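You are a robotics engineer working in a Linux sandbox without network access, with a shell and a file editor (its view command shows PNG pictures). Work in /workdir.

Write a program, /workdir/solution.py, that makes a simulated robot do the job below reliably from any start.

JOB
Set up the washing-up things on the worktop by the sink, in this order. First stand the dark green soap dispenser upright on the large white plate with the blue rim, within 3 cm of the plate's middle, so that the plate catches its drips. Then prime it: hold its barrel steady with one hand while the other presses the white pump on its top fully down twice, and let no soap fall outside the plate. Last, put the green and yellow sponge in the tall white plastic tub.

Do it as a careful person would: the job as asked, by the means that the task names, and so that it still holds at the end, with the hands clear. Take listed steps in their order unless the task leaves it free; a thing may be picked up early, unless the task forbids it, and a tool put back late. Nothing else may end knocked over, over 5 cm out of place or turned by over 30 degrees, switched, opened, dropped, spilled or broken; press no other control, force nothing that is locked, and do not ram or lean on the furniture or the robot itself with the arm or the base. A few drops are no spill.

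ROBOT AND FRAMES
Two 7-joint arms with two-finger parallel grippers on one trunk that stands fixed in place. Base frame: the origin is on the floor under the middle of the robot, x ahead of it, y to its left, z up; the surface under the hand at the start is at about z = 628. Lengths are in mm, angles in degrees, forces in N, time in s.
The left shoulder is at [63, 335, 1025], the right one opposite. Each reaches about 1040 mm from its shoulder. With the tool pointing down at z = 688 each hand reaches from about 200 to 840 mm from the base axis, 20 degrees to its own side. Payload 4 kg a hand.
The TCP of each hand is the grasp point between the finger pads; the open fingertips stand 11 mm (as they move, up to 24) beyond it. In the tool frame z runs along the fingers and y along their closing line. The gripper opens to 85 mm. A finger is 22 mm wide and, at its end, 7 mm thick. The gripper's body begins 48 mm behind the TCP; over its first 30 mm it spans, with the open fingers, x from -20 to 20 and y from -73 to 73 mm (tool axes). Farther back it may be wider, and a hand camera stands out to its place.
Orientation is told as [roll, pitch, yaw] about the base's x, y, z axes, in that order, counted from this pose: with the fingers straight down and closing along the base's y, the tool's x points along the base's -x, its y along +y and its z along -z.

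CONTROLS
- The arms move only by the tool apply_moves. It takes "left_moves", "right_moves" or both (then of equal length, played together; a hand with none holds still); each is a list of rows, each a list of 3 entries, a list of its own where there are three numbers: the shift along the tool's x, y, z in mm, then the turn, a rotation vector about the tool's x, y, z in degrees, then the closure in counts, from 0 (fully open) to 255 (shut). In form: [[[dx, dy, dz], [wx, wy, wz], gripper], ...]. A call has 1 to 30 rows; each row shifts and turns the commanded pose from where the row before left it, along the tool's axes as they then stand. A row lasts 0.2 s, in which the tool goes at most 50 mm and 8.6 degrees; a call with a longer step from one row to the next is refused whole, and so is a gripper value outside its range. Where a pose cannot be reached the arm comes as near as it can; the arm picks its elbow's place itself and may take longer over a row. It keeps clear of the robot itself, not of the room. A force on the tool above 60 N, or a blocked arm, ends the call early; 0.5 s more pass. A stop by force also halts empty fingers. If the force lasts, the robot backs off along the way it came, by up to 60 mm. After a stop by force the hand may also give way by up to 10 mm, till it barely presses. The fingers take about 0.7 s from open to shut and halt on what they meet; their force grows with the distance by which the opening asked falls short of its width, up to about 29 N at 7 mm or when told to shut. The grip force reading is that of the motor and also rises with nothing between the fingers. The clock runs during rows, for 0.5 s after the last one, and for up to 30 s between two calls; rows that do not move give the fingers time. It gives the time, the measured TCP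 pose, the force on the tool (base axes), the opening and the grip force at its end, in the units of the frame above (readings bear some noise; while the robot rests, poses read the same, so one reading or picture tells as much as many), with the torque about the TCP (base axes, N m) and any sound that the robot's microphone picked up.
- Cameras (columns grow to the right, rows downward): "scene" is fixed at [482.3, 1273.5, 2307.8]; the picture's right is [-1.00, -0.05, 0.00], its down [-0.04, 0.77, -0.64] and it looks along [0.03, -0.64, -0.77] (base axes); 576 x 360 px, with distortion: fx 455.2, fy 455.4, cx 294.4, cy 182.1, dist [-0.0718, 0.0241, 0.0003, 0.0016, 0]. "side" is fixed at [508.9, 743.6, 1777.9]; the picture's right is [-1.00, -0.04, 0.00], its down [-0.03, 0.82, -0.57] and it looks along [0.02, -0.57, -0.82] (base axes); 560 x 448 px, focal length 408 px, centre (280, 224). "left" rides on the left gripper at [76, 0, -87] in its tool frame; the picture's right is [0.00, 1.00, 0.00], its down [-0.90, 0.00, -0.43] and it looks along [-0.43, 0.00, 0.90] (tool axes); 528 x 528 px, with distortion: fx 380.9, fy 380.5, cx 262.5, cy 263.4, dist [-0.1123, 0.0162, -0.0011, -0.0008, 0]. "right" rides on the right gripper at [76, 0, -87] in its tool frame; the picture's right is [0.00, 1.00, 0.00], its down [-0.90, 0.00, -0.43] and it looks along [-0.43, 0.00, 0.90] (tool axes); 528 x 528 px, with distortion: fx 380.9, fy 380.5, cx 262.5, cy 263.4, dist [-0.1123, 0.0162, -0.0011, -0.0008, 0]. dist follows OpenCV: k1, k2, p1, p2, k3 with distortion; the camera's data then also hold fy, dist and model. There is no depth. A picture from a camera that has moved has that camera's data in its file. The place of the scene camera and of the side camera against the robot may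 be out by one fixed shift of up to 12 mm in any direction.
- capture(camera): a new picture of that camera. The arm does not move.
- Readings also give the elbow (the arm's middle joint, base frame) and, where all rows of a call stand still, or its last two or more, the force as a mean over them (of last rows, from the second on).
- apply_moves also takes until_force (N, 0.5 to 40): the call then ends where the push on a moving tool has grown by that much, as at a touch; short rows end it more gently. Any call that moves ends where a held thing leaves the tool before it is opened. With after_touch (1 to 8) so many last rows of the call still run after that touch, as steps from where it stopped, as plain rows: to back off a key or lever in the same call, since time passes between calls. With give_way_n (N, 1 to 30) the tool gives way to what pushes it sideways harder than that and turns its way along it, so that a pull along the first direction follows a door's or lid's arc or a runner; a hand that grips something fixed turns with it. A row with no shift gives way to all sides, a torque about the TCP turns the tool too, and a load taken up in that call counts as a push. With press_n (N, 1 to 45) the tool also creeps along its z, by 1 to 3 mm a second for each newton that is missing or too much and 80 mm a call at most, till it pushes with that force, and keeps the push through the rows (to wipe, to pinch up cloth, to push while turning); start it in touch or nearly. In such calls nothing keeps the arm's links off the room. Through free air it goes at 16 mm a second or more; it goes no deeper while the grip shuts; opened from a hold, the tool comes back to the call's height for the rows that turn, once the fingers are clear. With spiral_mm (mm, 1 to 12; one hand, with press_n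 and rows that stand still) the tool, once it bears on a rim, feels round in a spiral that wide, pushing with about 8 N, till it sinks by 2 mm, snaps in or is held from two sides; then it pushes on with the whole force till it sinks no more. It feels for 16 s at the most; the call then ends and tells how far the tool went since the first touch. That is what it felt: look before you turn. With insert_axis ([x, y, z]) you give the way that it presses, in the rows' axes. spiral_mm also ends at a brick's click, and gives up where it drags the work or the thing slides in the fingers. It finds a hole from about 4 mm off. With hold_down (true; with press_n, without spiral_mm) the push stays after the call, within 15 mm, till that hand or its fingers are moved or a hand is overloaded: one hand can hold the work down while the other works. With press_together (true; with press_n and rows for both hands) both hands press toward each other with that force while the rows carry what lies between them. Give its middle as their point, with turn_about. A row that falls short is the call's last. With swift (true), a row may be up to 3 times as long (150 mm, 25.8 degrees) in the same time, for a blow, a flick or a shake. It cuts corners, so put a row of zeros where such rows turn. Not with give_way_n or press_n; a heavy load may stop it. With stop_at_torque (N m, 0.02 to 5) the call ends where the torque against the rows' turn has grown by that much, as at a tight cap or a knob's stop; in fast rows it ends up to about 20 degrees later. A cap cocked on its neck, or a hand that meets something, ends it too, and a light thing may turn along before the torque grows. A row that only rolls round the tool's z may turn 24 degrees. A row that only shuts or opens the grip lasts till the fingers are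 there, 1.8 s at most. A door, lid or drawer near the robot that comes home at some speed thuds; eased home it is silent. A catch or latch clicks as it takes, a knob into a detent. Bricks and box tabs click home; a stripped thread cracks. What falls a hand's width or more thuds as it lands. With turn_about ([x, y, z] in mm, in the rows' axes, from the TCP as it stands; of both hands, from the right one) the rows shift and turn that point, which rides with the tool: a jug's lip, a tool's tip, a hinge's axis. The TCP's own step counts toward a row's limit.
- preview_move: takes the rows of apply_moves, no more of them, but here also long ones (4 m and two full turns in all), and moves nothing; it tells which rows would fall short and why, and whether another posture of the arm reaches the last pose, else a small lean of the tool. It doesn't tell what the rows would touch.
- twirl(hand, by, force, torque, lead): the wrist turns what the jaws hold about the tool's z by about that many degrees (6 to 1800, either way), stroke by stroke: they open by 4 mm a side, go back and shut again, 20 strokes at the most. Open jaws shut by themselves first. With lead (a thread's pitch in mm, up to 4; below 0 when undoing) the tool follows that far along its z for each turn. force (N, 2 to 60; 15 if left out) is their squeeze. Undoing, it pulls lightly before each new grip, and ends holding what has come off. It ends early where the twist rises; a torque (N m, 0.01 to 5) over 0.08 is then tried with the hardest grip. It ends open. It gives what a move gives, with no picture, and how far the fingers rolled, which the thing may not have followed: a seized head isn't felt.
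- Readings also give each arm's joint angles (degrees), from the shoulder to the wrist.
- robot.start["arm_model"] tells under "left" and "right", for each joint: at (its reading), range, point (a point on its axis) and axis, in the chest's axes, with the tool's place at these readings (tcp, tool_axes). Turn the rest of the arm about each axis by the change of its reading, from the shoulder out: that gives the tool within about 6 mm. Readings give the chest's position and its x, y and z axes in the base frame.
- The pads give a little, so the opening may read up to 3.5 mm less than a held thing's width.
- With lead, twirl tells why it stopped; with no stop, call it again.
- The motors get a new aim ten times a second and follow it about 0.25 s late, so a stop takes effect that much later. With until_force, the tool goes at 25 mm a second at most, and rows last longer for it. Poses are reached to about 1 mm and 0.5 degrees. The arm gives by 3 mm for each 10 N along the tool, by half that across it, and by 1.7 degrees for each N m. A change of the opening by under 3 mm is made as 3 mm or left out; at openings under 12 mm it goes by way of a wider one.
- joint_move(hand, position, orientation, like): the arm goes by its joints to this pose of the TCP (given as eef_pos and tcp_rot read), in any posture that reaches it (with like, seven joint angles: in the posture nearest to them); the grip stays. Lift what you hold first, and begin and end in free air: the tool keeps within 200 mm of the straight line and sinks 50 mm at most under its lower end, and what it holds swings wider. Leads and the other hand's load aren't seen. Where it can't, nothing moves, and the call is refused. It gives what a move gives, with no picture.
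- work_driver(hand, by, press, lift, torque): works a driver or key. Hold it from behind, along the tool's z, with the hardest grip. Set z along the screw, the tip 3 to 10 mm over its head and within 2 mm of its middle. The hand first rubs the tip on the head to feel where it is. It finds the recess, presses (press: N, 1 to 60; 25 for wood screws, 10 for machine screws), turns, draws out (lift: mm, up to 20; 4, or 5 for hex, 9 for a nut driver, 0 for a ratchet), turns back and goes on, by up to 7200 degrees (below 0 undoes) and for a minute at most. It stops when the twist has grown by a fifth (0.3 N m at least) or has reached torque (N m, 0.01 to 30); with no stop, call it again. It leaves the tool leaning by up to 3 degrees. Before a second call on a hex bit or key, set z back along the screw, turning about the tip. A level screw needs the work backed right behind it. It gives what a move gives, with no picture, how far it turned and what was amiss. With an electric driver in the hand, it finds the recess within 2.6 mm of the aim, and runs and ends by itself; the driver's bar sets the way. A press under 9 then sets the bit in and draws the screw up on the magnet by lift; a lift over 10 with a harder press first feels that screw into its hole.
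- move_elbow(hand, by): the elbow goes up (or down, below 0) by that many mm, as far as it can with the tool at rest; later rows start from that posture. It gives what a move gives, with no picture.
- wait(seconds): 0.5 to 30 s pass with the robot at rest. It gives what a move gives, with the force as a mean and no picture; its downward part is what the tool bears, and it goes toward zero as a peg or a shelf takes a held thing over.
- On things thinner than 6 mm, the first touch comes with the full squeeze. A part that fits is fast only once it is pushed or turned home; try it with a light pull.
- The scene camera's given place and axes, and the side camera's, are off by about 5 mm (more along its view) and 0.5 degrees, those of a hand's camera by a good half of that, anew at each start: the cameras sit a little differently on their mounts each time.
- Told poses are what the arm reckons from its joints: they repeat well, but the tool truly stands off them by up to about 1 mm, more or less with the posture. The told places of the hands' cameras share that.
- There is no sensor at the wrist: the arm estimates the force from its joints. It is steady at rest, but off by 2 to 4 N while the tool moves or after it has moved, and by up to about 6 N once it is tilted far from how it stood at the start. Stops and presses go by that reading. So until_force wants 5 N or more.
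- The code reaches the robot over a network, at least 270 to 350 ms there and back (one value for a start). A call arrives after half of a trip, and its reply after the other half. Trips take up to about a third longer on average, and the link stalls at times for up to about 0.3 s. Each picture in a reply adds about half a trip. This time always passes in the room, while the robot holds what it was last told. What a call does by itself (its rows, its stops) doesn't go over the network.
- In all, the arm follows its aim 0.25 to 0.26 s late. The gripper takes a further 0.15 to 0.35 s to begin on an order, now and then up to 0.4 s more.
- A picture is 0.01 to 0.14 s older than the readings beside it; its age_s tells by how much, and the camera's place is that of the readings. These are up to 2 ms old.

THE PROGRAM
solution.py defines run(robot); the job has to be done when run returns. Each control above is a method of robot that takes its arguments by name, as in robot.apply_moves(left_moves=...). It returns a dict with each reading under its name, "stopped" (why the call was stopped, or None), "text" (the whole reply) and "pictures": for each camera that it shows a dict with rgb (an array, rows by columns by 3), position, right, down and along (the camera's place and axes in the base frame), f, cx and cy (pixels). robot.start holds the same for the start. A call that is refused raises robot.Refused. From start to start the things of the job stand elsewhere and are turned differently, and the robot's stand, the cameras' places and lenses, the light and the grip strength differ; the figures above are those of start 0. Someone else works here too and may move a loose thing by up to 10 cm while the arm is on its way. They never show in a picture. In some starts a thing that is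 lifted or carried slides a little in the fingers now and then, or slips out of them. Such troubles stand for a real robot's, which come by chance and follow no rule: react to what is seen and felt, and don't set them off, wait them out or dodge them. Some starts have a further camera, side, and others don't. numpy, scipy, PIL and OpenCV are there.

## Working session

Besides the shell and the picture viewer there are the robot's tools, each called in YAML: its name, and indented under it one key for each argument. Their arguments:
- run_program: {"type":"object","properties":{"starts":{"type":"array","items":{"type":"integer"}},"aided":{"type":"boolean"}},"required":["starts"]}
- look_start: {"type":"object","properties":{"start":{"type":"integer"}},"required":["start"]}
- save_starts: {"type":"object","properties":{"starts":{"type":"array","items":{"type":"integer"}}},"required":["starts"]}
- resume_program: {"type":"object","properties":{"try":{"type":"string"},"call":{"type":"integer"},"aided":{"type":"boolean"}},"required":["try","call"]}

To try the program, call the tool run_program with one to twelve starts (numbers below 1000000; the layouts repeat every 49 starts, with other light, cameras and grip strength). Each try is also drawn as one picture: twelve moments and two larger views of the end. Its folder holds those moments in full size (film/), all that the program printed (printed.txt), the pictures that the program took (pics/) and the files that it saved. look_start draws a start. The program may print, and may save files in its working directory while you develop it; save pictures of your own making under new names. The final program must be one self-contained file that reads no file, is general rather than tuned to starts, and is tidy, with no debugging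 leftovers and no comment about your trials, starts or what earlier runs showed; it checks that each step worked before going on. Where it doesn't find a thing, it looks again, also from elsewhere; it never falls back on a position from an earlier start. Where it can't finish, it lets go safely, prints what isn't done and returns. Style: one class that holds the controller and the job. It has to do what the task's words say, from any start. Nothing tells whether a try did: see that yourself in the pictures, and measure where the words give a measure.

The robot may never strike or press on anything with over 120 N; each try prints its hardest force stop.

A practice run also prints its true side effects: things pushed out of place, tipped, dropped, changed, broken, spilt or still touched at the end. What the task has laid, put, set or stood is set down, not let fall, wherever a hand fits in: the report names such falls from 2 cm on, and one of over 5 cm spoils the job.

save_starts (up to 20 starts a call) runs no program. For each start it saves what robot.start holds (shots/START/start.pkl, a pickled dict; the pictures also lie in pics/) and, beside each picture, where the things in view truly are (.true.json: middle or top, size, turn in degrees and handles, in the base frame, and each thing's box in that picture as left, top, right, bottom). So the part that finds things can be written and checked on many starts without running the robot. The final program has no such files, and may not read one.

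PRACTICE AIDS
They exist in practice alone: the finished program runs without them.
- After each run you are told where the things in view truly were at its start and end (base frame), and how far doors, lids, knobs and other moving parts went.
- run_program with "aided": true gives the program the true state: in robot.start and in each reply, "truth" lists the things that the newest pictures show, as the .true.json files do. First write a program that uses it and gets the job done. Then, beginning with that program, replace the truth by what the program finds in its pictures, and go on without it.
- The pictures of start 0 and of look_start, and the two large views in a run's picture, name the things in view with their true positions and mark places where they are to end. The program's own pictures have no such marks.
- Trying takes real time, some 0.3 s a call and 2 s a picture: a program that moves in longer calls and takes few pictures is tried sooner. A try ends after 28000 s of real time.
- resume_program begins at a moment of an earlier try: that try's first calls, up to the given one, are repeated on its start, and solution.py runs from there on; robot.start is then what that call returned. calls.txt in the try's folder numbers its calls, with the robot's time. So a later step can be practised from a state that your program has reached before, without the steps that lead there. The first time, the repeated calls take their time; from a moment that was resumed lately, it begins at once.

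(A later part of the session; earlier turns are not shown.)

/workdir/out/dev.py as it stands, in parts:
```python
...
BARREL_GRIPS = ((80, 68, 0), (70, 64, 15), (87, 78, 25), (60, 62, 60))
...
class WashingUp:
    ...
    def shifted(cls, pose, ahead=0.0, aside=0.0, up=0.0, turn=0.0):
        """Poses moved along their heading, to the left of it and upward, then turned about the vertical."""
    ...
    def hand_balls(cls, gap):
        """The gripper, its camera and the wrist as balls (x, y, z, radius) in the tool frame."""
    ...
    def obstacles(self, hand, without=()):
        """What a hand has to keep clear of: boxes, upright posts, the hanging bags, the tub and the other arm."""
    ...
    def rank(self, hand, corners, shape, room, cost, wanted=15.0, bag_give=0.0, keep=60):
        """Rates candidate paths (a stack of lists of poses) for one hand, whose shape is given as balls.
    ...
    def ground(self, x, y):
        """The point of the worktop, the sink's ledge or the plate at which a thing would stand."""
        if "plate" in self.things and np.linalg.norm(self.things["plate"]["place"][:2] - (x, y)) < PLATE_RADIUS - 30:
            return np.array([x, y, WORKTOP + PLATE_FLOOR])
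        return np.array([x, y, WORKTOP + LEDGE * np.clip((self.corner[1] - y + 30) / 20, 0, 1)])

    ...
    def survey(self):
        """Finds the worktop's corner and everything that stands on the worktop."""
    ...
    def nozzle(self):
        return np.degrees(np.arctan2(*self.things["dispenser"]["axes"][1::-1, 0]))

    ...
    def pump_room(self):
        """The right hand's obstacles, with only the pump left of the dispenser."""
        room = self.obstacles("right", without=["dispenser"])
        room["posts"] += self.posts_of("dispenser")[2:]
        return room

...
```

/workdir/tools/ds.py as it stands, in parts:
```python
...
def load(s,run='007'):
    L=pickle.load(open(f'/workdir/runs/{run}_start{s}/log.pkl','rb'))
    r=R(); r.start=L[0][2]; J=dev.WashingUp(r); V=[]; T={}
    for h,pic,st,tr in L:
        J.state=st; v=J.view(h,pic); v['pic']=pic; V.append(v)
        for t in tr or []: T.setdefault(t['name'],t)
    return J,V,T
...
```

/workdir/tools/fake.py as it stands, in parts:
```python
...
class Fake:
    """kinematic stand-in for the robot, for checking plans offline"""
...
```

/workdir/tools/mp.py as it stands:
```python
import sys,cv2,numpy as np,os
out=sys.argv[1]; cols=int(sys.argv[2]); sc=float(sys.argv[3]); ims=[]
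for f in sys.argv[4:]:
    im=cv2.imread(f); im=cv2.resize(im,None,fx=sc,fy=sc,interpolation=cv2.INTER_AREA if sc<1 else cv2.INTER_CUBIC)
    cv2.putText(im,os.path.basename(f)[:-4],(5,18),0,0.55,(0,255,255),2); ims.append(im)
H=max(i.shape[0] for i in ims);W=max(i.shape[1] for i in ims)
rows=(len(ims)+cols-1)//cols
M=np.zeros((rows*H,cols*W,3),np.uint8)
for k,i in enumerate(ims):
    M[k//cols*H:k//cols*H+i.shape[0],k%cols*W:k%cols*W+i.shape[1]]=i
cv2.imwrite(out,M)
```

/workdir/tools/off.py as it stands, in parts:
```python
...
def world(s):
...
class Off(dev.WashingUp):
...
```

```bash
cd /workdir; tail -n +40 runs/009_start2/trace.txt | cut -c1-200; tail -8 runs/009_start5/trace.txt | cut -c1-200; tail -8 runs/009_start21/trace.txt | cut -c1-200; cat out/off.txt
```

```text
  find plate True [479.4 199.8 810. ] 0.79 
78.4 run/stand_dispenser/slide r [477.6 198.4 910.6  30.2  70. ] F [-1.3, -0.2, -3.4] g 73.3 44.3 q [ 56  48 -15 112 -44 -62  24]  
82.2 run/stand_dispenser/slide r [478.2 199.  883.1  29.7  70.3] F [-1.8, -2.2, -1.5] g 73.3 43.8 q [ 57  53 -14 112 -42 -64  21] stopped in row 15 (right hand): the force on the tool changed by as mu
83.6 stand_dispenser/let_go/set_gap r [478.  198.2 883.3  29.7  70.3] F [-2.0, -1.1, 0.1] g 85.2 0.0 q [ 57  52 -14 112 -42 -64  21]  
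85.9 run/stand_dispenser/slide r [413.  161.1 885.8  29.9  70.3] F [-0.7, 0.5, -0.3] g 85.2 0.1 q [ 62  51 -16 123 -46 -74  15]  
87.8 look_at/go_to/travel l [ 431.   215.3 1146.2  -17.8   14.9] F [1.2, -0.5, 0.4] g 85.2 0.0 q [18 -1  1 91  0 75  1]  
look 11 left
  find plate True [479.7 199.6 810. ] 0.94 
  on plate (array([479. , 199.9, 818. ]), np.float64(0.71), 134)
90.0 prime/grip_barrel/set_gap r [413.  161.1 885.8  29.8  70.3] F [-0.9, 0.4, 0.1] g 85.2 0.0 q [ 62  51 -16 123 -46 -74  15]  
94.6 prime/grip_barrel/travel r [ 403.4  130.  1026.1   61.8   82.8] F [-1.1, -1.4, -0.8] g 85.2 0.1 q [ 38  34  -7 138  18 -74  -1]  
96.5 prime/grip_barrel/travel r [ 465.3   92.4 1034.8   63.5   90.3] F [-2.0, -2.5, 0.1] g 85.2 0.1 q [ 26  40  -3 134  35 -84  -3]  
99.7 prime/grip_barrel/travel r [479.  122.8 881.6  90.   70.1] F [-1.2, -2.1, -0.3] g 85.2 0.0 q [ 21  53   0 106  78 -64 -22]  
look 12 right
  find dispenser True [478.5 200.  818. ] 0.85 (150, array([0., 0., 1.]))
103.7 prime/grip_barrel/slide r [478.3 197.9 882.1  90.   70.1] F [-3.6, -2.9, -2.1] g 85.2 0.1 q [ 28  55  -3  99  73 -57 -26]  
105.9 grip_barrel/take_hold/set_gap r [478.3 197.8 882.3  89.9  70.1] F [-3.3, -3.9, -1.9] g 72.8 44.4 q [ 28  54  -3  99  73 -57 -26]  
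108.2 run/prime/set_gap l [ 431.   215.3 1146.4  -17.8   15. ] F [1.2, -0.4, 0.4] g 0.0 36.2 q [18 -1  1 91  0 75  1]  
110.2 run/prime/travel l [ 478.5  200.3 1046.7    0.     0. ] F [1.4, -0.4, -0.1] g 0.0 36.0 q [ 17  18   0  84   0  77 -17]  
111.9 run/prime/slide l [ 478.3  199.6 1017.1    0.     0.1] F [0.8, -1.1, -0.4] g 0.0 35.8 q [ 17  19   0  89   0  72 -17]  
115.0 prime/press_pump/nudge l [478.5 198.9 995.3  -0.    0.3] F [-2.0, -0.8, 11.4] g 0.0 34.6 q [ 17  20   0  91   0  68 -17]  
116.1 prime/press_pump/nudge l [478.7 198.8 993.7  -0.1   0.4] F [-1.6, 0.0, 13.5] g 0.0 35.1 q [ 17  20   0  92   0  68 -17]  
117.1 prime/press_pump/nudge l [478.7 198.6 991.7  -0.1   0.4] F [-2.2, -0.4, 15.3] g 0.0 35.0 q [ 17  20   0  92   0  68 -17]  
118.2 prime/press_pump/nudge l [478.8 198.6 990.2  -0.1   0.5] F [-1.4, -1.2, 16.9] g 0.0 35.2 q [ 17  20   0  92   0  67 -17]  
119.2 prime/press_pump/nudge l [479.  198.6 988.7  -0.1   0.5] F [-2.7, -1.5, 18.5] g 0.0 34.8 q [ 17  20   0  92   0  67 -17]  
120.3 prime/press_pump/nudge l [479.1 198.5 987.2  -0.1   0.5] F [-3.1, -1.3, 22.0] g 0.0 34.9 q [ 17  20   0  92   0  67 -17]  
121.3 prime/press_pump/nudge l [479.2 198.5 987.2  -0.1   0.6] F [-4.5, -1.1, 28.0] g 0.0 35.3 q [ 17  20   0  92   0  66 -17]  
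122.5 prime/press_pump/nudge l [479.2 198.4 987.1  -0.1   0.6] F [-5.2, -0.3, 32.8] g 0.0 34.9 q [ 17  20   0  93   0  66 -17]  
123.5 prime/press_pump/nudge l [479.4 198.3 987.1  -0.1   0.7] F [-7.0, 0.4, 39.0] g 0.0 35.3 q [ 17  20   0  93   0  66 -17]  
124.5 prime/press_pump/nudge l [479.5 198.2 987.1  -0.1   0.7] F [-7.8, 0.7, 43.8] g 0.0 35.0 q [ 17  20   0  93   0  66 -17]  
127.6 prime/press_pump/nudge l [ 479.4  199.4 1016.9   -0.1    0.1] F [-0.3, -2.0, -0.2] g 0.0 36.3 q [ 17  19   0  88   0  72 -17]  
130.0 run/prime/press_pump l [ 479.4  199.4 1017.    -0.1    0. ] F [-0.4, -2.0, -0.4] g 0.0 35.8 q [ 17  19   0  88   0  72 -17]  
133.1 prime/press_pump/nudge l [479.5 199.2 995.3  -0.1   0.2] F [-1.7, -0.2, 10.0] g 0.0 34.8 q [ 17  20   0  91   0  68 -17]  
134.1 prime/press_pump/nudge l [479.6 199.1 993.3  -0.1   0.3] F [-1.6, -0.9, 12.9] g 0.0 34.7 q [ 17  20   0  91   0  68 -17]  
135.2 prime/press_pump/nudge l [479.9 198.8 991.2  -0.1   0.3] F [-1.9, 0.1, 15.0] g 0.0 34.9 q [ 17  20   0  92   0  68 -17]  
136.3 prime/press_pump/nudge l [480.2 198.7 989.9  -0.1   0.5] F [-1.7, -0.5, 16.8] g 0.0 35.3 q [ 17  20   0  92   0  67 -17]  
137.3 prime/press_pump/nudge l [480.  198.6 988.2  -0.1   0.5] F [-2.7, -0.4, 19.0] g 0.0 34.9 q [ 17  20   0  92   0  67 -17]  
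138.4 prime/press_pump/nudge l [480.2 198.6 987.3  -0.1   0.5] F [-3.0, -0.7, 22.5] g 0.0 35.1 q [ 17  21   0  92   0  67 -17]  
139.5 prime/press_pump/nudge l [480.3 198.5 987.3  -0.1   0.6] F [-4.6, 0.2, 28.5] g 0.0 34.3 q [ 17  21   0  92   0  66 -17]  
140.5 prime/press_pump/nudge l [480.5 198.4 987.2  -0.1   0.6] F [-5.6, 0.8, 33.9] g 0.0 34.9 q [ 17  21   0  92   0  66 -17]  
141.6 prime/press_pump/nudge l [480.6 198.3 987.2  -0.1   0.7] F [-7.1, 1.2, 39.3] g 0.0 34.7 q [ 17  21   0  92   0  66 -17]  
142.7 prime/press_pump/nudge l [480.7 198.2 987.2  -0.1   0.8] F [-6.5, 1.2, 44.5] g 0.0 34.8 q [ 17  20   0  92   0  66 -17]  
145.7 prime/press_pump/nudge l [ 480.7  199.4 1016.2   -0.1    0.1] F [0.0, 0.2, 0.1] g 0.0 35.8 q [ 17  20   0  88   0  72 -17]  
148.1 run/prime/press_pump l [ 480.7  199.4 1016.    -0.1    0. ] F [-0.1, 0.1, 0.4] g 0.0 36.3 q [ 17  20   0  88   0  72 -17]  
151.1 run/run/prime l [ 480.7  199.4 1016.    -0.1    0. ] F [-0.2, 0.1, 0.3] g 0.0 36.3 q [ 17  20   0  88   0  72 -17]  
152.8 run/prime/slide l [ 478.6  200.  1047.2   -0.1    0.1] F [0.3, -0.9, -0.7] g 0.0 37.0 q [ 17  18   0  84   0  77 -17]  
154.2 prime/let_go/set_gap r [478.4 198.  882.3  89.9  70.1] F [-1.3, -2.6, -1.1] g 85.2 0.1 q [ 28  54  -3  99  73 -57 -26]  
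156.5 run/prime/slide r [478.9 122.8 882.6  89.8  70.1] F [-2.0, -2.2, -0.6] g 85.2 0.0 q [ 21  52   0 106  78 -64 -22]  
158.5 run/prime/set_gap l [ 478.6  200.  1047.3   -0.1    0. ] F [0.3, -0.9, -0.5] g 85.2 0.0 q [ 17  18   0  84   0  78 -17]  
160.5 look_at/go_to/travel l [ 431.2  215.7 1146.9  -18.1   15.1] F [1.6, -0.6, -0.8] g 85.2 0.0 q [14 -1 -2 91 -1 75  2]  
look 13 left
  find plate True [480.1 199.5 810. ] 0.94 
  on plate (array([478.1, 199.5, 818. ]), np.float64(0.7), 132)
165.2 stow_sponge/go_to/travel r [ 427.4   67.7 1048.3   65.5   54.8] F [-2.2, -1.8, 0.9] g 85.2 0.0 q [ 34   9  -3 124  70 -18 -45]  
168.0 stow_sponge/go_to/travel r [ 372.6   -7.4 1091.    50.    51. ] F [0.0, 0.6, -0.8] g 85.2 0.1 q [ 50  -8  -6 129  64  16 -54]  
171.3 stow_sponge/go_to/travel r [ 330.1 -246.7 1099.6   -0.    49.9] F [-0.8, 0.6, -0.1] g 85.2 0.0 q [ 65 -30  -1 137  52  61 -88]  
174.4 look_at/go_to/travel l [ 533.8  249.1 1104.5  -10.5   38. ] F [2.9, -1.0, -1.5] g 85.2 0.1 q [ 10  -1   1 109  -2  34   3]  
look 14 left
  find tub True [686.3 221.4 810. ] 0.94 
177.7 look_at/go_to/travel l [ 244.2  161.6 1049.6  -43.5   18.1] F [1.6, -0.8, -0.6] g 85.2 0.1 q [ 42 -21   0 125  -1  58   2]  
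look 15 left
  find sponge True [289.7 120.2 826. ] 0.93 (90, array([0., 0., 1.]))
180.1 stand_sponge/grip_sponge/set_gap l [ 244.3  161.7 1049.7  -43.4   18.1] F [1.7, -0.9, -0.6] g 80.4 0.0 q [ 42 -21   0 125  -1  58   2]  
183.1 stand_sponge/grip_sponge/travel l [290.  105.9 912.  -89.7 -19.9] F [-0.2, -0.5, 0.0] g 80.4 0.0 q [ 53  24  -3 108  13  66  27]  
look 16 left
  find sponge True [289.8 119.3 826. ] 0.8 (90, array([0., 0., 1.]))
186.8 stand_sponge/grip_sponge/slide l [289.1 104.7 837.6 -89.6 -20. ] F [0.3, -2.1, -0.2] g 80.4 0.0 q [ 54  31  -1 113  15  53  24]  
190.4 grip_sponge/take_hold/set_gap l [290.2 103.7 842.1 -89.8 -20. ] F [0.0, -0.6, 11.5] g 16.8 42.1 q [ 54  31  -1 112  15  54  24]  
192.1 stow_sponge/stand_sponge/slide l [289.5 105.3 867.2 -89.8 -20.1] F [0.2, -0.8, -1.6] g 13.6 21.5 q [ 54  28  -2 111  14  58  25]  
199.7 stand_sponge/carry/slide l [598.9 372.5 896.9 -75.1  70. ] F [2.1, -2.7, -1.3] g 4.8 26.8 q [-42  60 -13  80 -54  80 138]  
  find plate True [569.9 434.3 810. ] 0.96 
47.9 stand_dispenser/grip_barrel/set_gap r [ 589.4   15.2 1039.9   10.    64. ] F [1.1, -1.3, 1.7] g 85.3 0.0 q [ 50  25   0 112 -69 -37  45]  
50.8 stand_dispenser/grip_barrel/travel r [ 767.2 -261.7  892.3  -25.    86.9] F [0.4, 1.0, 0.5] g 85.3 0.0 q [ 25  64   0  99 -52 -76  14]  
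look 9 right
  find dispenser True [ 842.  -297.9  814. ] 0.78 (86, array([0., 0., 1.]))
54.3 stand_dispenser/grip_barrel/slide r [ 835.1 -294.6  891.2  -25.    87. ] F [-1.0, -0.2, 0.5] g 85.3 0.2 q [ 20  67   3  88 -48 -68  17]  
56.4 grip_barrel/take_hold/set_gap r [ 834.9 -294.1  891.7  -25.    87. ] F [-1.5, -1.2, 0.0] g 72.4 31.8 q [ 20  67   3  88 -48 -68  17]  
58.0 run/stand_dispenser/slide r [ 830.5 -293.7  898.9  -24.9   85.7] F [-5.4, -1.3, -13.6] g 72.4 31.5 q [ 20  65   2  90 -49 -66  18]  
55.7 stand_dispenser/grip_barrel/travel r [ 756.4 -115.2  882.    14.9   79.8] F [0.1, -1.2, 1.6] g 85.2 0.0 q [ 19  59   0 109  -4 -68   1]  
look 9 right
  find dispenser True [836.6 -94.1 814. ] 0.8 (60, array([0., 0., 1.]))
59.5 stand_dispenser/grip_barrel/slide r [829.  -95.8 882.2  15.   80.2] F [-1.0, -0.2, 0.6] g 85.2 0.1 q [ 18  62   0  94  -4 -56   1]  
61.7 grip_barrel/take_hold/set_gap r [828.6 -96.2 882.5  14.9  80.3] F [-0.6, -0.1, 1.4] g 72.4 39.5 q [ 18  62   0  94  -4 -56   1]  
63.5 run/stand_dispenser/slide r [825.9 -96.1 893.9  15.   79.2] F [-2.9, -0.5, -10.5] g 72.4 39.8 q [ 18  60   0  95  -4 -54   2]  
71.9 stand_dispenser/carry/slide r [672.7 326.1 938.4  36.6  80.3] F [-0.6, -0.3, -3.6] g 72.4 39.8 q [ 48  64  -8  71 -26 -40  25]  
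73.8 stand_dispenser/carry/slide r [736.3 389.4 912.8  44.8  78.9] F [1.8, 0.5, -2.9] g 72.4 39.8 q [ 44  77 -11  42 -12 -19  22]  
0 FAIL no clear way for the arm @stow_sponge/put_sponge_in_tub/carry 79 8s dis[25 80] >[55 80] dis[28 0] >[-105  0] dis[55 70] P[0 0] >[55 70] spo[3 -20] >[870 90 70] spo[180 12]
1 FAIL no clear way for the arm @stow_sponge/put_sponge_in_tub/carry 77 8s dis[-15 87] >[40 87] dis[-9 0] >[-110  0] dis[55 70] P[0 0] >[55 70] spo[-67 -20] >[870 -90 70] spo[180 12]
2 ok 82 6s dis[-15 70] >[70 70] dis[-7 0] >[-95  0] dis[70 70] P[0 0] >[70 70] spo[90 -10] >[868 90 80] spo[0 0] >[908 -0  0]
3 FAIL no clear way for the arm @stow_sponge/put_sponge_in_tub/carry 84 8s dis[25 70] >[50 70] dis[-19  0] >[-65 -0] dis[70 70] P[0 0] >[70 70] spo[-80 -20] >[870 -105  70] spo[165 12]
4 FAIL no clear way for the arm @stow_sponge/put_sponge_in_tub/carry 64 7s dis[15 70] >[55 70] dis[75 70] P[0 0] >[75 70] spo[35 -20] >[870 90 70] spo[180 12]
5 ok 73 5s dis[-25 87] >[35 87] dis[90 70] P[0 0] >[90 70] spo[69 -20] >[870 -60 70] spo[-150  12] >[908  0 12]
6 FAIL no clear way for the arm @stow_sponge/put_sponge_in_tub/carry 80 7s dis[50 70] >[50 70] dis[-102  -0] >[30 -0] dis[50 70] P[0 0] >[50 70] spo[-1 -20] >[870 75 70] spo[165 12]
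7 ok 85 5s dis[40 70] >[50 70] dis[-64  0] >[35 -0] dis[50 70] P[0 0] >[50 70] spo[-77 -20] >[870 -105  70] spo[-15 -20] >[908 150 -20]
8 ok 67 5s dis[0 70] >[55 70] dis[55 70] P[0 0] >[55 70] spo[53 -20] >[870 45 70] spo[-45 12] >[908 -0 12]
9 FAIL no way to take the sponge into the tub @stow_sponge/put_sponge_in_tub 59 4s dis[15 87] >[40 87] dis[45 70] P[0 0] >[45 70] spo[9 -20] >[870 75 70]
10 ok 84 5s dis[-25 80] >[40 80] dis[-115  -0] >[15 -0] dis[45 70] P[0 0] >[45 70] spo[-77 -20] >[870 -105  70] spo[-15 12] >[908 -15 12]
11 FAIL no free place for the right hand @survey/go_to 9 0s 
12 ok 71 5s dis[15 80] >[55 80] dis[55 70] P[0 0] >[55 70] spo[-93 -20] >[870 -60 70] spo[-150  12] >[908 -15 12]
13 FAIL no clear way for the arm @stow_sponge/put_sponge_in_tub/carry 79 7s dis[15 70] >[50 70] dis[12 0] >[-115  0] dis[50 70] P[0 0] >[50 70] spo[5 -20] >[870 75 70] spo[165 12]
14 FAIL no clear way for the arm @stow_sponge/put_sponge_in_tub/carry 65 8s dis[25 70] >[55 70] dis[15 70] P[0 0] >[15 70] spo[42 -20] >[870 90 70] spo[180 12]
15 ok 94 8s dis[15 80] >[40 80] dis[-93  0] >[25 -0] dis[40 70] P[-0 10] >[40 70] spo[3 -20] >[870 -120  70] spo[-30 -20] >[908 135 -20]
16 FAIL no clear way for the arm @stow_sponge/put_sponge_in_tub/carry 74 7s dis[15 70] >[50 70] dis[50 70] P[0 0] >[50 70] spo[23 -20] >[870 90 70] spo[-180  12]
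17 FAIL no clear way for the arm @stow_sponge/put_sponge_in_tub/carry 64 7s dis[15 70] >[40 70] dis[15 70] P[-0 10] >[15 70] spo[-82 -20] >[870 -105  70] spo[165 12]
18 ok 83 6s dis[20 70] >[40 70] dis[-77  0] >[-30 -0] dis[15 70] P[0 0] >[15 70] spo[93 -10] >[880 30 80] spo[-60 12] >[908 -0 12]
19 FAIL no clear way for the arm @stow_sponge/put_sponge_in_tub/carry 73 8s dis[15 70] >[45 70] dis[70 70] P[0 10] >[70 70] spo[-52 -20] >[870 -105  70] spo[165 12]
20 FAIL no clear way for the arm @stow_sponge/put_sponge_in_tub/carry 64 7s dis[15 70] >[50 70] dis[50 70] P[0 0] >[50 70] spo[97 -20] >[882 90 70] spo[180 12]
21 ok 90 5s dis[-20 70] >[45 70] dis[-30 30] >[-66 30] dis[45 70] P[0 20] >[45 70] spo[-96 -20] >[870 -90 70] spo[0 12] >[908 -0 12]
22 ok 76 5s dis[20 70] >[50 70] dis[50 70] P[0 0] >[50 70] spo[-90 -20] >[870 -90 70] spo[0 12] >[908 -15 12]
23 FAIL no clear way for the arm @stow_sponge/put_sponge_in_tub/carry 89 8s dis[20 70] >[60 70] dis[25 0] >[-105  0] dis[60 70] P[0 0] >[60 70] spo[-63 -20] >[870 -105  70] spo[165 12]
24 ok 79 5s dis[0 70] >[45 70] dis[45 70] P[0 10] >[45 70] spo[-57 -20] >[870 -90 70] spo[0 -20] >[908 135 -20]
25 FAIL no way to take the sponge into the tub @stow_sponge/put_sponge_in_tub 57 4s dis[-10 87] >[40 87] dis[85 70] P[0 0] >[85 70] spo[-87 -30] >[871 -90 60]
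26 ok 92 6s dis[5 70] >[55 70] dis[26 0] >[-105  0] dis[55 70] P[0 0] >[55 70] spo[-93 -30] >[871 -90 60] spo[0 0] >[908  0  0]
27 ok 84 7s dis[10 70] >[45 70] dis[45 70] P[0 0] >[45 70] spo[-51 -20] >[870 -75 70] spo[-165 -20] >[908 135 -20]
28 ok 71 5s dis[15 80] >[55 80] dis[50 70] P[0 0] >[50 70] spo[-85 -20] >[870 -120  70] spo[-30  0] >[908 -0  0]
29 ok 70 5s dis[15 80] >[50 80] dis[50 70] P[0 0] >[50 70] spo[119 -20] >[870 45 70] spo[-45 12] >[908 -15 12]
30 FAIL no clear way for the arm @stow_sponge/put_sponge_in_tub/carry 62 7s dis[15 70] >[50 70] dis[30 70] P[0 0] >[30 70] spo[-106 -20] >[870 -105  70] spo[165 12]
31 FAIL no way to take the sponge into the tub @stow_sponge/put_sponge_in_tub 70 4s dis[-5 80] >[45 80] dis[-110  -0] >[20 -0] dis[45 70] P[0 0] >[45 70] spo[63 -20] >[870 75 70]
32 FAIL no free place for the right hand @survey/go_to 9 0s 
33 ok 71 5s dis[15 70] >[60 70] dis[60 70] P[0 0] >[60 70] spo[-70 -20] >[870 -75 70] spo[-165  12] >[908  0 12]
34 ok 79 5s dis[10 70] >[55 70] dis[60 70] P[0 0] >[60 70] spo[16 -20] >[870 75 70] spo[-15  0] >[908 -0  0]
35 ok 76 5s dis[15 80] >[55 80] dis[45 70] P[0 0] >[45 70] spo[-74 -20] >[870 -90 70] spo[0 -20] >[908 135 -20]
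36 ok 79 5s dis[15 70] >[45 70] dis[45 70] P[0 0] >[45 70] spo[-79 -20] >[870 -105  70] spo[-15 -20] >[908 150 -20]
37 FAIL no way to take the sponge into the tub @stow_sponge/put_sponge_in_tub 77 4s dis[-25 80] >[60 80] dis[-95 -0] >[45 -0] dis[60 80] P[0 0] >[60 80] spo[-89 -20] >[870 -75 70]
38 FAIL no clear way for the arm @stow_sponge/put_sponge_in_tub/carry 85 8s dis[5 80] >[40 80] dis[-113  -0] >[20 -0] dis[40 70] P[0 0] >[40 70] spo[23 -20] >[870 90 70] spo[180 12]
39 ok 93 5s dis[35 70] >[60 70] dis[-24  0] >[25 -0] dis[60 70] P[0 0] >[60 70] spo[-12 -20] >[870 -60 70] spo[-150  12] >[908 -0 12]
40 ok 80 7s dis[45 70] >[50 70] dis[20 0] >[-110  0] dis[50 70] P[0 0] >[50 70] spo[-10 -20] >[870 -75 70] spo[15 0] >[908  0  0]
41 FAIL no clear way for the arm @stow_sponge/put_sponge_in_tub/carry 62 7s dis[15 70] >[50 70] dis[50 70] P[0 0] >[50 70] spo[-85 -20] >[870 -105  70] spo[165 12]
42 ok 86 5s dis[-30 87] >[40 87] dis[-45  0] >[-120  0] dis[45 70] P[0 0] >[45 70] spo[35 -20] >[870 75 70] spo[165 12] >[908 -15 12]
43 ok 72 5s dis[-5 70] >[45 70] dis[55 70] P[0 20] >[55 70] spo[8 -20] >[870 75 70] spo[-15 12] >[908 -15 12]
44 ok 78 5s dis[15 70] >[50 70] dis[110 70] P[0 0] >[110 70] spo[-84 -20] >[870 -105  70] spo[-15  0] >[908 -0  0]
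45 ok 89 5s dis[15 70] >[50 70] dis[-62  0] >[35 -0] dis[50 70] P[0 0] >[50 70] spo[63 -20] >[870 75 70] spo[-15 -20] >[908 150 -20]
46 FAIL no way to grip the dispenser @stand_dispenser 12 1s 
47 FAIL no clear way for the arm @stow_sponge/stand_sponge/carry 71 7s dis[15 80] >[40 80] dis[-65  0] >[40 -0] dis[55 70] P[0 0] >[55 70] spo[153 -10]
48 ok 77 5s dis[15 80] >[40 80] dis[80 70] P[0 0] >[80 70] spo[29 -20] >[870 30 70] spo[120 -0] >[908  0  0]
```

View /workdir/runs/009_start2/film.png

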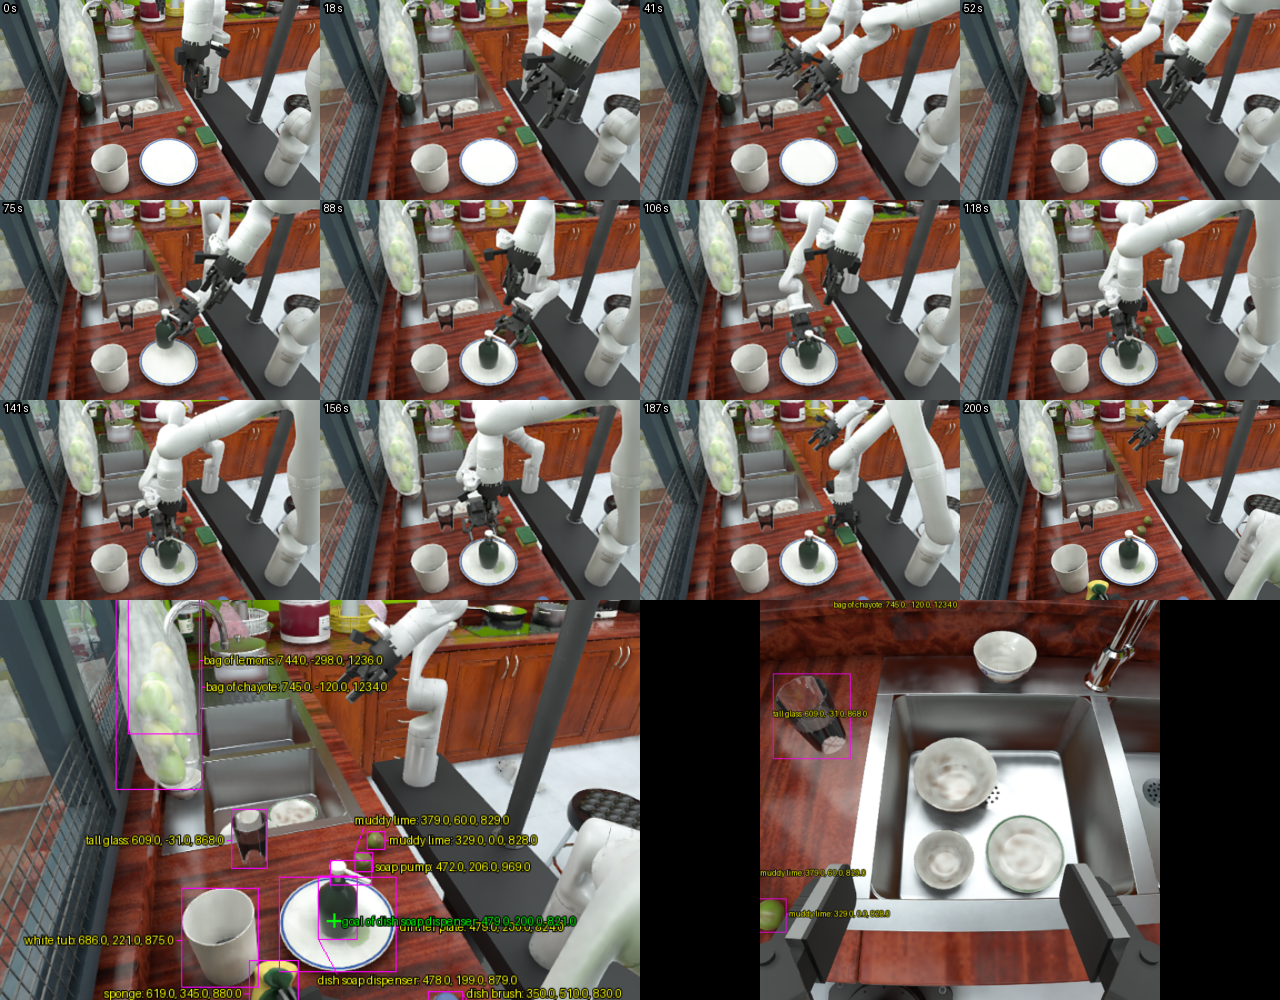

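```bash
cd /workdir; tail -3 runs/009_start21/calls.txt | cut -c1-400; tail -2 runs/009_start5/calls.txt | cut -c1-300; ls runs/009_start5/film; python - <<'E'
import pickle
s=pickle.load(open('shots/21/start.pkl','rb')); print(s['arm_model']['right']['range'])
E
python tools/mp.py out/a.png 2 1 runs/009_start5/film/$(ls runs/009_start5/film | tail -1) runs/009_start21/film/$(ls runs/009_start21/film | tail -1) runs/009_start5/pics/$(ls runs/009_start5/pics | grep png | tail -1) runs/009_start2/film/$(ls runs/009_start2/film | tail -1)
```

```text
24 63.5 s apply_moves
25 71.9 s apply_moves
26 73.8 s apply_moves
22 56.4 s apply_moves
23 58.0 s apply_moves
00_0s.png
01_8s.png
02_16s.png
03_16s.png
04_24s.png
05_29s.png
06_37s.png
07_46s.png
08_51s.png
09_51s.png
10_56s.png
11_58s.png
[[-175.0, 175.0], [-126.0, 126.0], [-175.0, 175.0], [2.0, 145.0], [-175.0, 175.0], [-117.0, 117.0], [-175.0, 175.0]]
```

View /workdir/runs/009_start5/film.png

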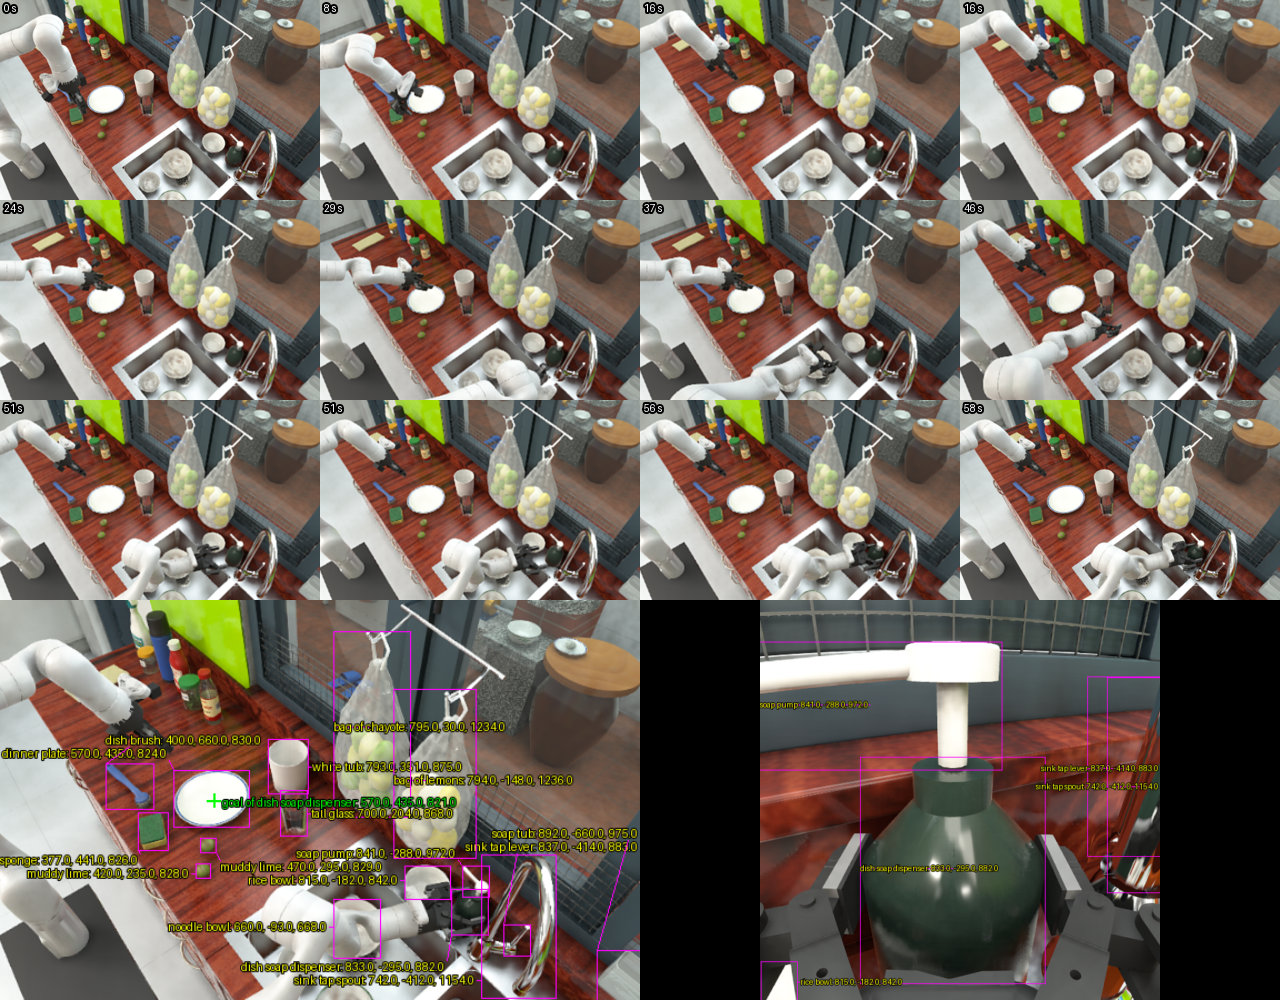

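```bash
cd /workdir/tools; python - <<'E'
from off import *
for k in range(49):
    c,W,cl=world(k)
    r=lambda n:(W[n]['place'][:2]-c).round().astype(int) if n in W else None
    t=r('tub'); d=min(np.hypot(t[0]-494,t[1]-6),999)-63
    print(k,c.round().astype(int),'tub',t,'bagd',int(d),'pl',r('plate'),'di',r('dispenser'),'sp',r('sponge'),'gl',r('glass'))
E
```

```text
0 [251 -96] tub [504 275] bagd 206 pl [302 525] di [532 -39] sp [ 76 365] gl [399 264]
1 [252 -22] tub [362  39] bagd 73 pl [330 439] di [ 512 -138] sp [ 38 290] gl [398 150]
2 [251 -96] tub [435 317] bagd 253 pl [228 296] di [ 532 -113] sp [ 38 216] gl [358  65]
3 [251 -96] tub [504 151] bagd 82 pl [336 436] di [513 -58] sp [ 33 304] gl None
4 [251 -96] tub [474 310] bagd 241 pl [287 535] di [498 -41] sp [ 47 360] gl [399 181]
5 [301  54] tub [492 297] bagd 228 pl [269 381] di [ 537 -349] sp [ 76 387] gl [399 150]
6 [251 -96] tub [504 217] bagd 148 pl [389 490] di [507 -41] sp [104 407] gl [399 206]
7 [301 -96] tub [504 114] bagd 45 pl [316 447] di [514 -49] sp [ 57 244] gl [372  65]
8 [251 -96] tub [509 247] bagd 178 pl [278 522] di [ 516 -105] sp [283 221] gl [399 125]
9 [302 -57] tub [440  -5] bagd -7 pl [384 406] di [ 508 -154] sp [ 38 301] gl [398 150]
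10 [ 302 -164] tub [506 317] bagd 248 pl [286 421] di [514 -96] sp [ 72 283] gl [398 150]
11 [ 214 -231] tub [364 286] bagd 245 pl [332 507] di [540  30] sp [ 96 472] gl None
12 [301 -96] tub [504 270] bagd 201 pl [294 545] di [526 -43] sp [261 302] gl [399 259]
13 [251 -96] tub [504 188] bagd 119 pl [376 480] di [511 -61] sp [125 338] gl [399 177]
14 [251 -96] tub [475 313] bagd 244 pl [268 486] di [516 -60] sp [ 44 351] gl [399 178]
15 [ 252 -189] tub [504 161] bagd 92 pl [466 457] di [530 -42] sp [ 56 269] gl None
16 [251 -46] tub [458 231] bagd 164 pl [424 454] di [495 -93] sp [ 51 270] gl None
17 [ 251 -146] tub [504 212] bagd 143 pl [462 446] di [507 -92] sp [ 56 339] gl [399 201]
18 [ 251 -196] tub [506 328] bagd 259 pl [269 407] di [537 -75] sp [ 46 196] gl [399 176]
19 [251 -96] tub [504 153] bagd 84 pl [460 417] di [520 -74] sp [ 75 365] gl None
20 [251 -96] tub [496 394] bagd 325 pl [289 427] di [505 -71] sp [241 252] gl [399 194]
21 [302  20] tub [504 161] bagd 92 pl [454 391] di [ 530 -116] sp [184 352] gl None
22 [301 -96] tub [402  92] bagd 62 pl [355 500] di [538 -77] sp [179 465] gl None
23 [251 -46] tub [500 407] bagd 338 pl [279 533] di [502 -45] sp [ 37 222] gl None
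24 [301 -96] tub [504 165] bagd 96 pl [384 484] di [ 500 -110] sp [154 369] gl None
25 [252  -7] tub [450  35] bagd -10 pl [272 451] di [ 514 -129] sp [ 50 288] gl [398 150]
26 [251 -46] tub [424 196] bagd 139 pl [277 447] di [ 520 -103] sp [ 40 369] gl None
27 [ 252 -166] tub [504 161] bagd 92 pl [362 450] di [526 -91] sp [270 209] gl None
28 [ 252 -210] tub [476 392] bagd 323 pl [270 452] di [528  35] sp [100 325] gl [398 150]
29 [252 -54] tub [504 161] bagd 92 pl [376 455] di [528 -38] sp [286 226] gl [398 150]
30 [ 252 -135] tub [504 161] bagd 92 pl [312 468] di [508 -61] sp [ 80 347] gl [398 150]
31 [ 302 -214] tub [508 169] bagd 100 pl [312 479] di [518  -1] sp [ 92 381] gl [398 150]
32 [ 216 -181] tub [538 269] bagd 203 pl [324 313] di [536   6] sp [122 472] gl [398 150]
33 [251 -46] tub [495 339] bagd 270 pl [299 535] di [510 -90] sp [100 395] gl [399 190]
34 [251 -96] tub [488 331] bagd 262 pl [312 524] di [524 -91] sp [121 414] gl None
35 [301 -96] tub [504 182] bagd 113 pl [361 511] di [519 -40] sp [158 380] gl None
36 [ 301 -146] tub [504 178] bagd 109 pl [342 469] di [516 -78] sp [ 61 283] gl None
37 [301 -46] tub [501  58] bagd -10 pl [297 609] di [ 514 -114] sp [285 341] gl None
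38 [251 -96] tub [470 357] bagd 288 pl [269 400] di [520 -49] sp [ 46 372] gl None
39 [251 -46] tub [507 329] bagd 260 pl [307 566] di [516 -56] sp [264 269] gl None
40 [251 -46] tub [347 125] bagd 126 pl [357 470] di [497 -55] sp [ 59 361] gl [399 253]
41 [ 251 -146] tub [504 193] bagd 124 pl [318 515] di [514 -85] sp [ 55 378] gl [399 182]
42 [252 -49] tub [504 161] bagd 92 pl [388 364] di [ 530 -147] sp [172 342] gl [398 150]
43 [ 302 -141] tub [482 260] bagd 191 pl [462 527] di [502   2] sp [ 84 331] gl [398 150]
44 [ 251 -146] tub [479 360] bagd 291 pl [269 430] di [508 -81] sp [ 49 300] gl None
45 [301 -96] tub [504 126] bagd 57 pl [309 467] di [526 -76] sp [ 35 263] gl None
46 [ 251 -146] tub [463  55] bagd -5 pl [336 337] di [ 521 -355] sp [ 45 229] gl [351  65]
47 [251 -96] tub [494 447] bagd 378 pl [269 496] di [518 -39] sp [ 98 199] gl None
48 [251 -46] tub [462 341] bagd 273 pl [269 443] di [537 -61] sp [262 246] gl None
```

```bash
cd /workdir/tools; python - <<'E'
from off import *
np.set_printoptions(precision=1,suppress=True,linewidth=200)
def setup(k):
    r=Fake(k); J=Off(r); r.job=J; J.W=world(k); J.log=[]; J.survey(); return J
J=setup(46); room=J.pump_room(); foot=J.things['dispenser']['place']; print(J.nozzle())
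heading=np.arange(-90,60,10.)
for grip in dev.BARREL_GRIPS:
    poses=J.shifted(np.stack(np.broadcast_arrays(*foot[:2],foot[2]+grip[1],heading,grip[0]),-1),-2)
    corners=np.stack([J.shifted(poses,-75),poses,J.shifted(poses,up=12)],1)
    for gap in (85,):
        c,b,cl=J.rank('right',corners,J.hand_balls(gap),room,0*heading,12,15); print(grip,cl,'\n',c)
J=setup(21); print(J.things.keys())
room=J.obstacles('right',without=['dispenser']); room['arm']=room['arm'][:0]; foot=J.ground(*J.things['plate']['place'][:2]); heading=np.arange(25,75,5.)
for back in (0,6,12,23):
  for grip in dev.BARREL_GRIPS[:2]:
    poses=J.shifted(np.stack(np.broadcast_arrays(*foot[:2],foot[2]+grip[1],heading,grip[0]),-1),-2-back)
    corners=np.stack([J.shifted(poses,-75),poses,J.shifted(poses,up=12)],1)
    c,b,cl=J.rank('right',corners,J.hand_balls(85),room,0*heading,12,15); print(back,grip,cl,c)
E
grep find /workdir/runs/009_start21/trace.txt
```

```text
55.0
(80, 68, 0) [-99.  -55.  -31.4 -28.9 -11.5  -0.8  -4.3  -5.5  -6.2 -17.4 -28.5 -20.1 -23.1 -21.6 -31.6] 
 [   inf    inf 1408.7 1256.7  614.6  281.5  382.1  414.8  436.5  815.5 1235.9  914.7 1030.7  972.5 1363.6]
(70, 64, 15) [-99.  -27.7 -18.  -18.  -11.2  -5.4  -5.4  -5.4  -7.6 -19.7 -27.6 -20.4 -23.1 -23.8 -30.4] 
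 [   inf    inf  908.1  842.1  605.8  417.2  415.4  414.2  480.5  898.  1202.2  927.8 1032.2 1059.8 1321. ]
(87, 78, 25) [-99.  -53.  -33.1 -29.1 -11.7   1.3  -4.1  -5.4  -6.2 -16.4 -27.1 -19.8 -22.8 -20.8 -30.7] 
 [   inf    inf    inf 1283.8  620.   224.8  374.4  414.3  435.9  778.4 1182.1  906.9 1018.   944.8 1324.7]
(60, 62, 60) [-99.  -50.5 -23.5  -7.8  -7.8  -7.8  -7.8  -5.4 -10.7 -22.7 -28.9 -21.3 -23.1 -21.6 -33.4] 
 [   inf    inf    inf  494.8  495.6  493.8  491.6  411.9  582.8 1011.6 1254.3  964.  1029.7 1023.4    inf]
dict_keys(['plate', 'dispenser', 'tub', 'sponge', 'bowl'])
0 (80, 68, 0) [-99.  -99.    5.6   5.6   5.6   5.6   5.6   5.6 -99.  -99. ] [  inf   inf 144.3 135.3 131.3 132.  137.3 150.2   inf   inf]
0 (70, 64, 15) [-99. -99. -99.  19.  19.  19.  19. -99. -99. -99.] [ inf  inf  inf 40.5 29.5 34.2 49.2  inf  inf  inf]
6 (80, 68, 0) [-99.    5.6   5.6   5.6   5.6   5.6   5.6   5.6 -99.  -99. ] [  inf 155.  137.2 130.9 127.8 128.5 132.3 138.9   inf   inf]
6 (70, 64, 15) [-99. -99.  19.  19.  19.  19.  19.  19. -99. -99.] [ inf  inf 46.8 29.4 22.7 23.7 33.6 52.   inf  inf]
12 (80, 68, 0) [-99.    5.7   5.7   5.7   5.7   5.7   5.7   5.7   5.7 -99. ] [  inf 138.3 130.6 125.2 122.1 122.7 126.2 132.2 144.9   inf]
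12 (70, 64, 15) [-99.  -99.   19.4  19.4  19.4  19.4  19.4  19.4 -99.  -99. ] [ inf  inf 34.7 25.8 19.1 20.  27.3 36.5  inf  inf]
23 (80, 68, 0) [ 9.1  9.1  9.1  9.1  9.1  9.1  9.1  9.1  9.1 -0.9] [ 78.3  63.   55.8  50.8  47.7  48.3  51.8  57.1  64.7 327. ]
23 (70, 64, 15) [-99.   22.4  22.4  22.4  22.4  22.4  22.4  22.4  13.3 -99. ] [ inf 31.5 28.5 19.6 12.8 13.6 21.  27.9 34.7  inf]
  find plate True [754.9 409.3 810. ] 0.9 
  find dispenser True [831.1 -95.3 814. ] 0.57 (-43, array([-0.,  0.,  1.]))
  find tub True [804.6 179.5 810. ] 0.73 
  find sponge True [485.7 371.4 826. ] 0.73 (84, array([0., 0., 1.]))
  find glass True [701.1 169.6 810. ] 0.38 
  find bowl True [ 818.8 -279.5  814. ] 0.79 
  find plate True [754.3 409.  810. ] 0.96 
  find dispenser True [836.6 -94.1 814. ] 0.8 (60, array([0., 0., 1.]))
```

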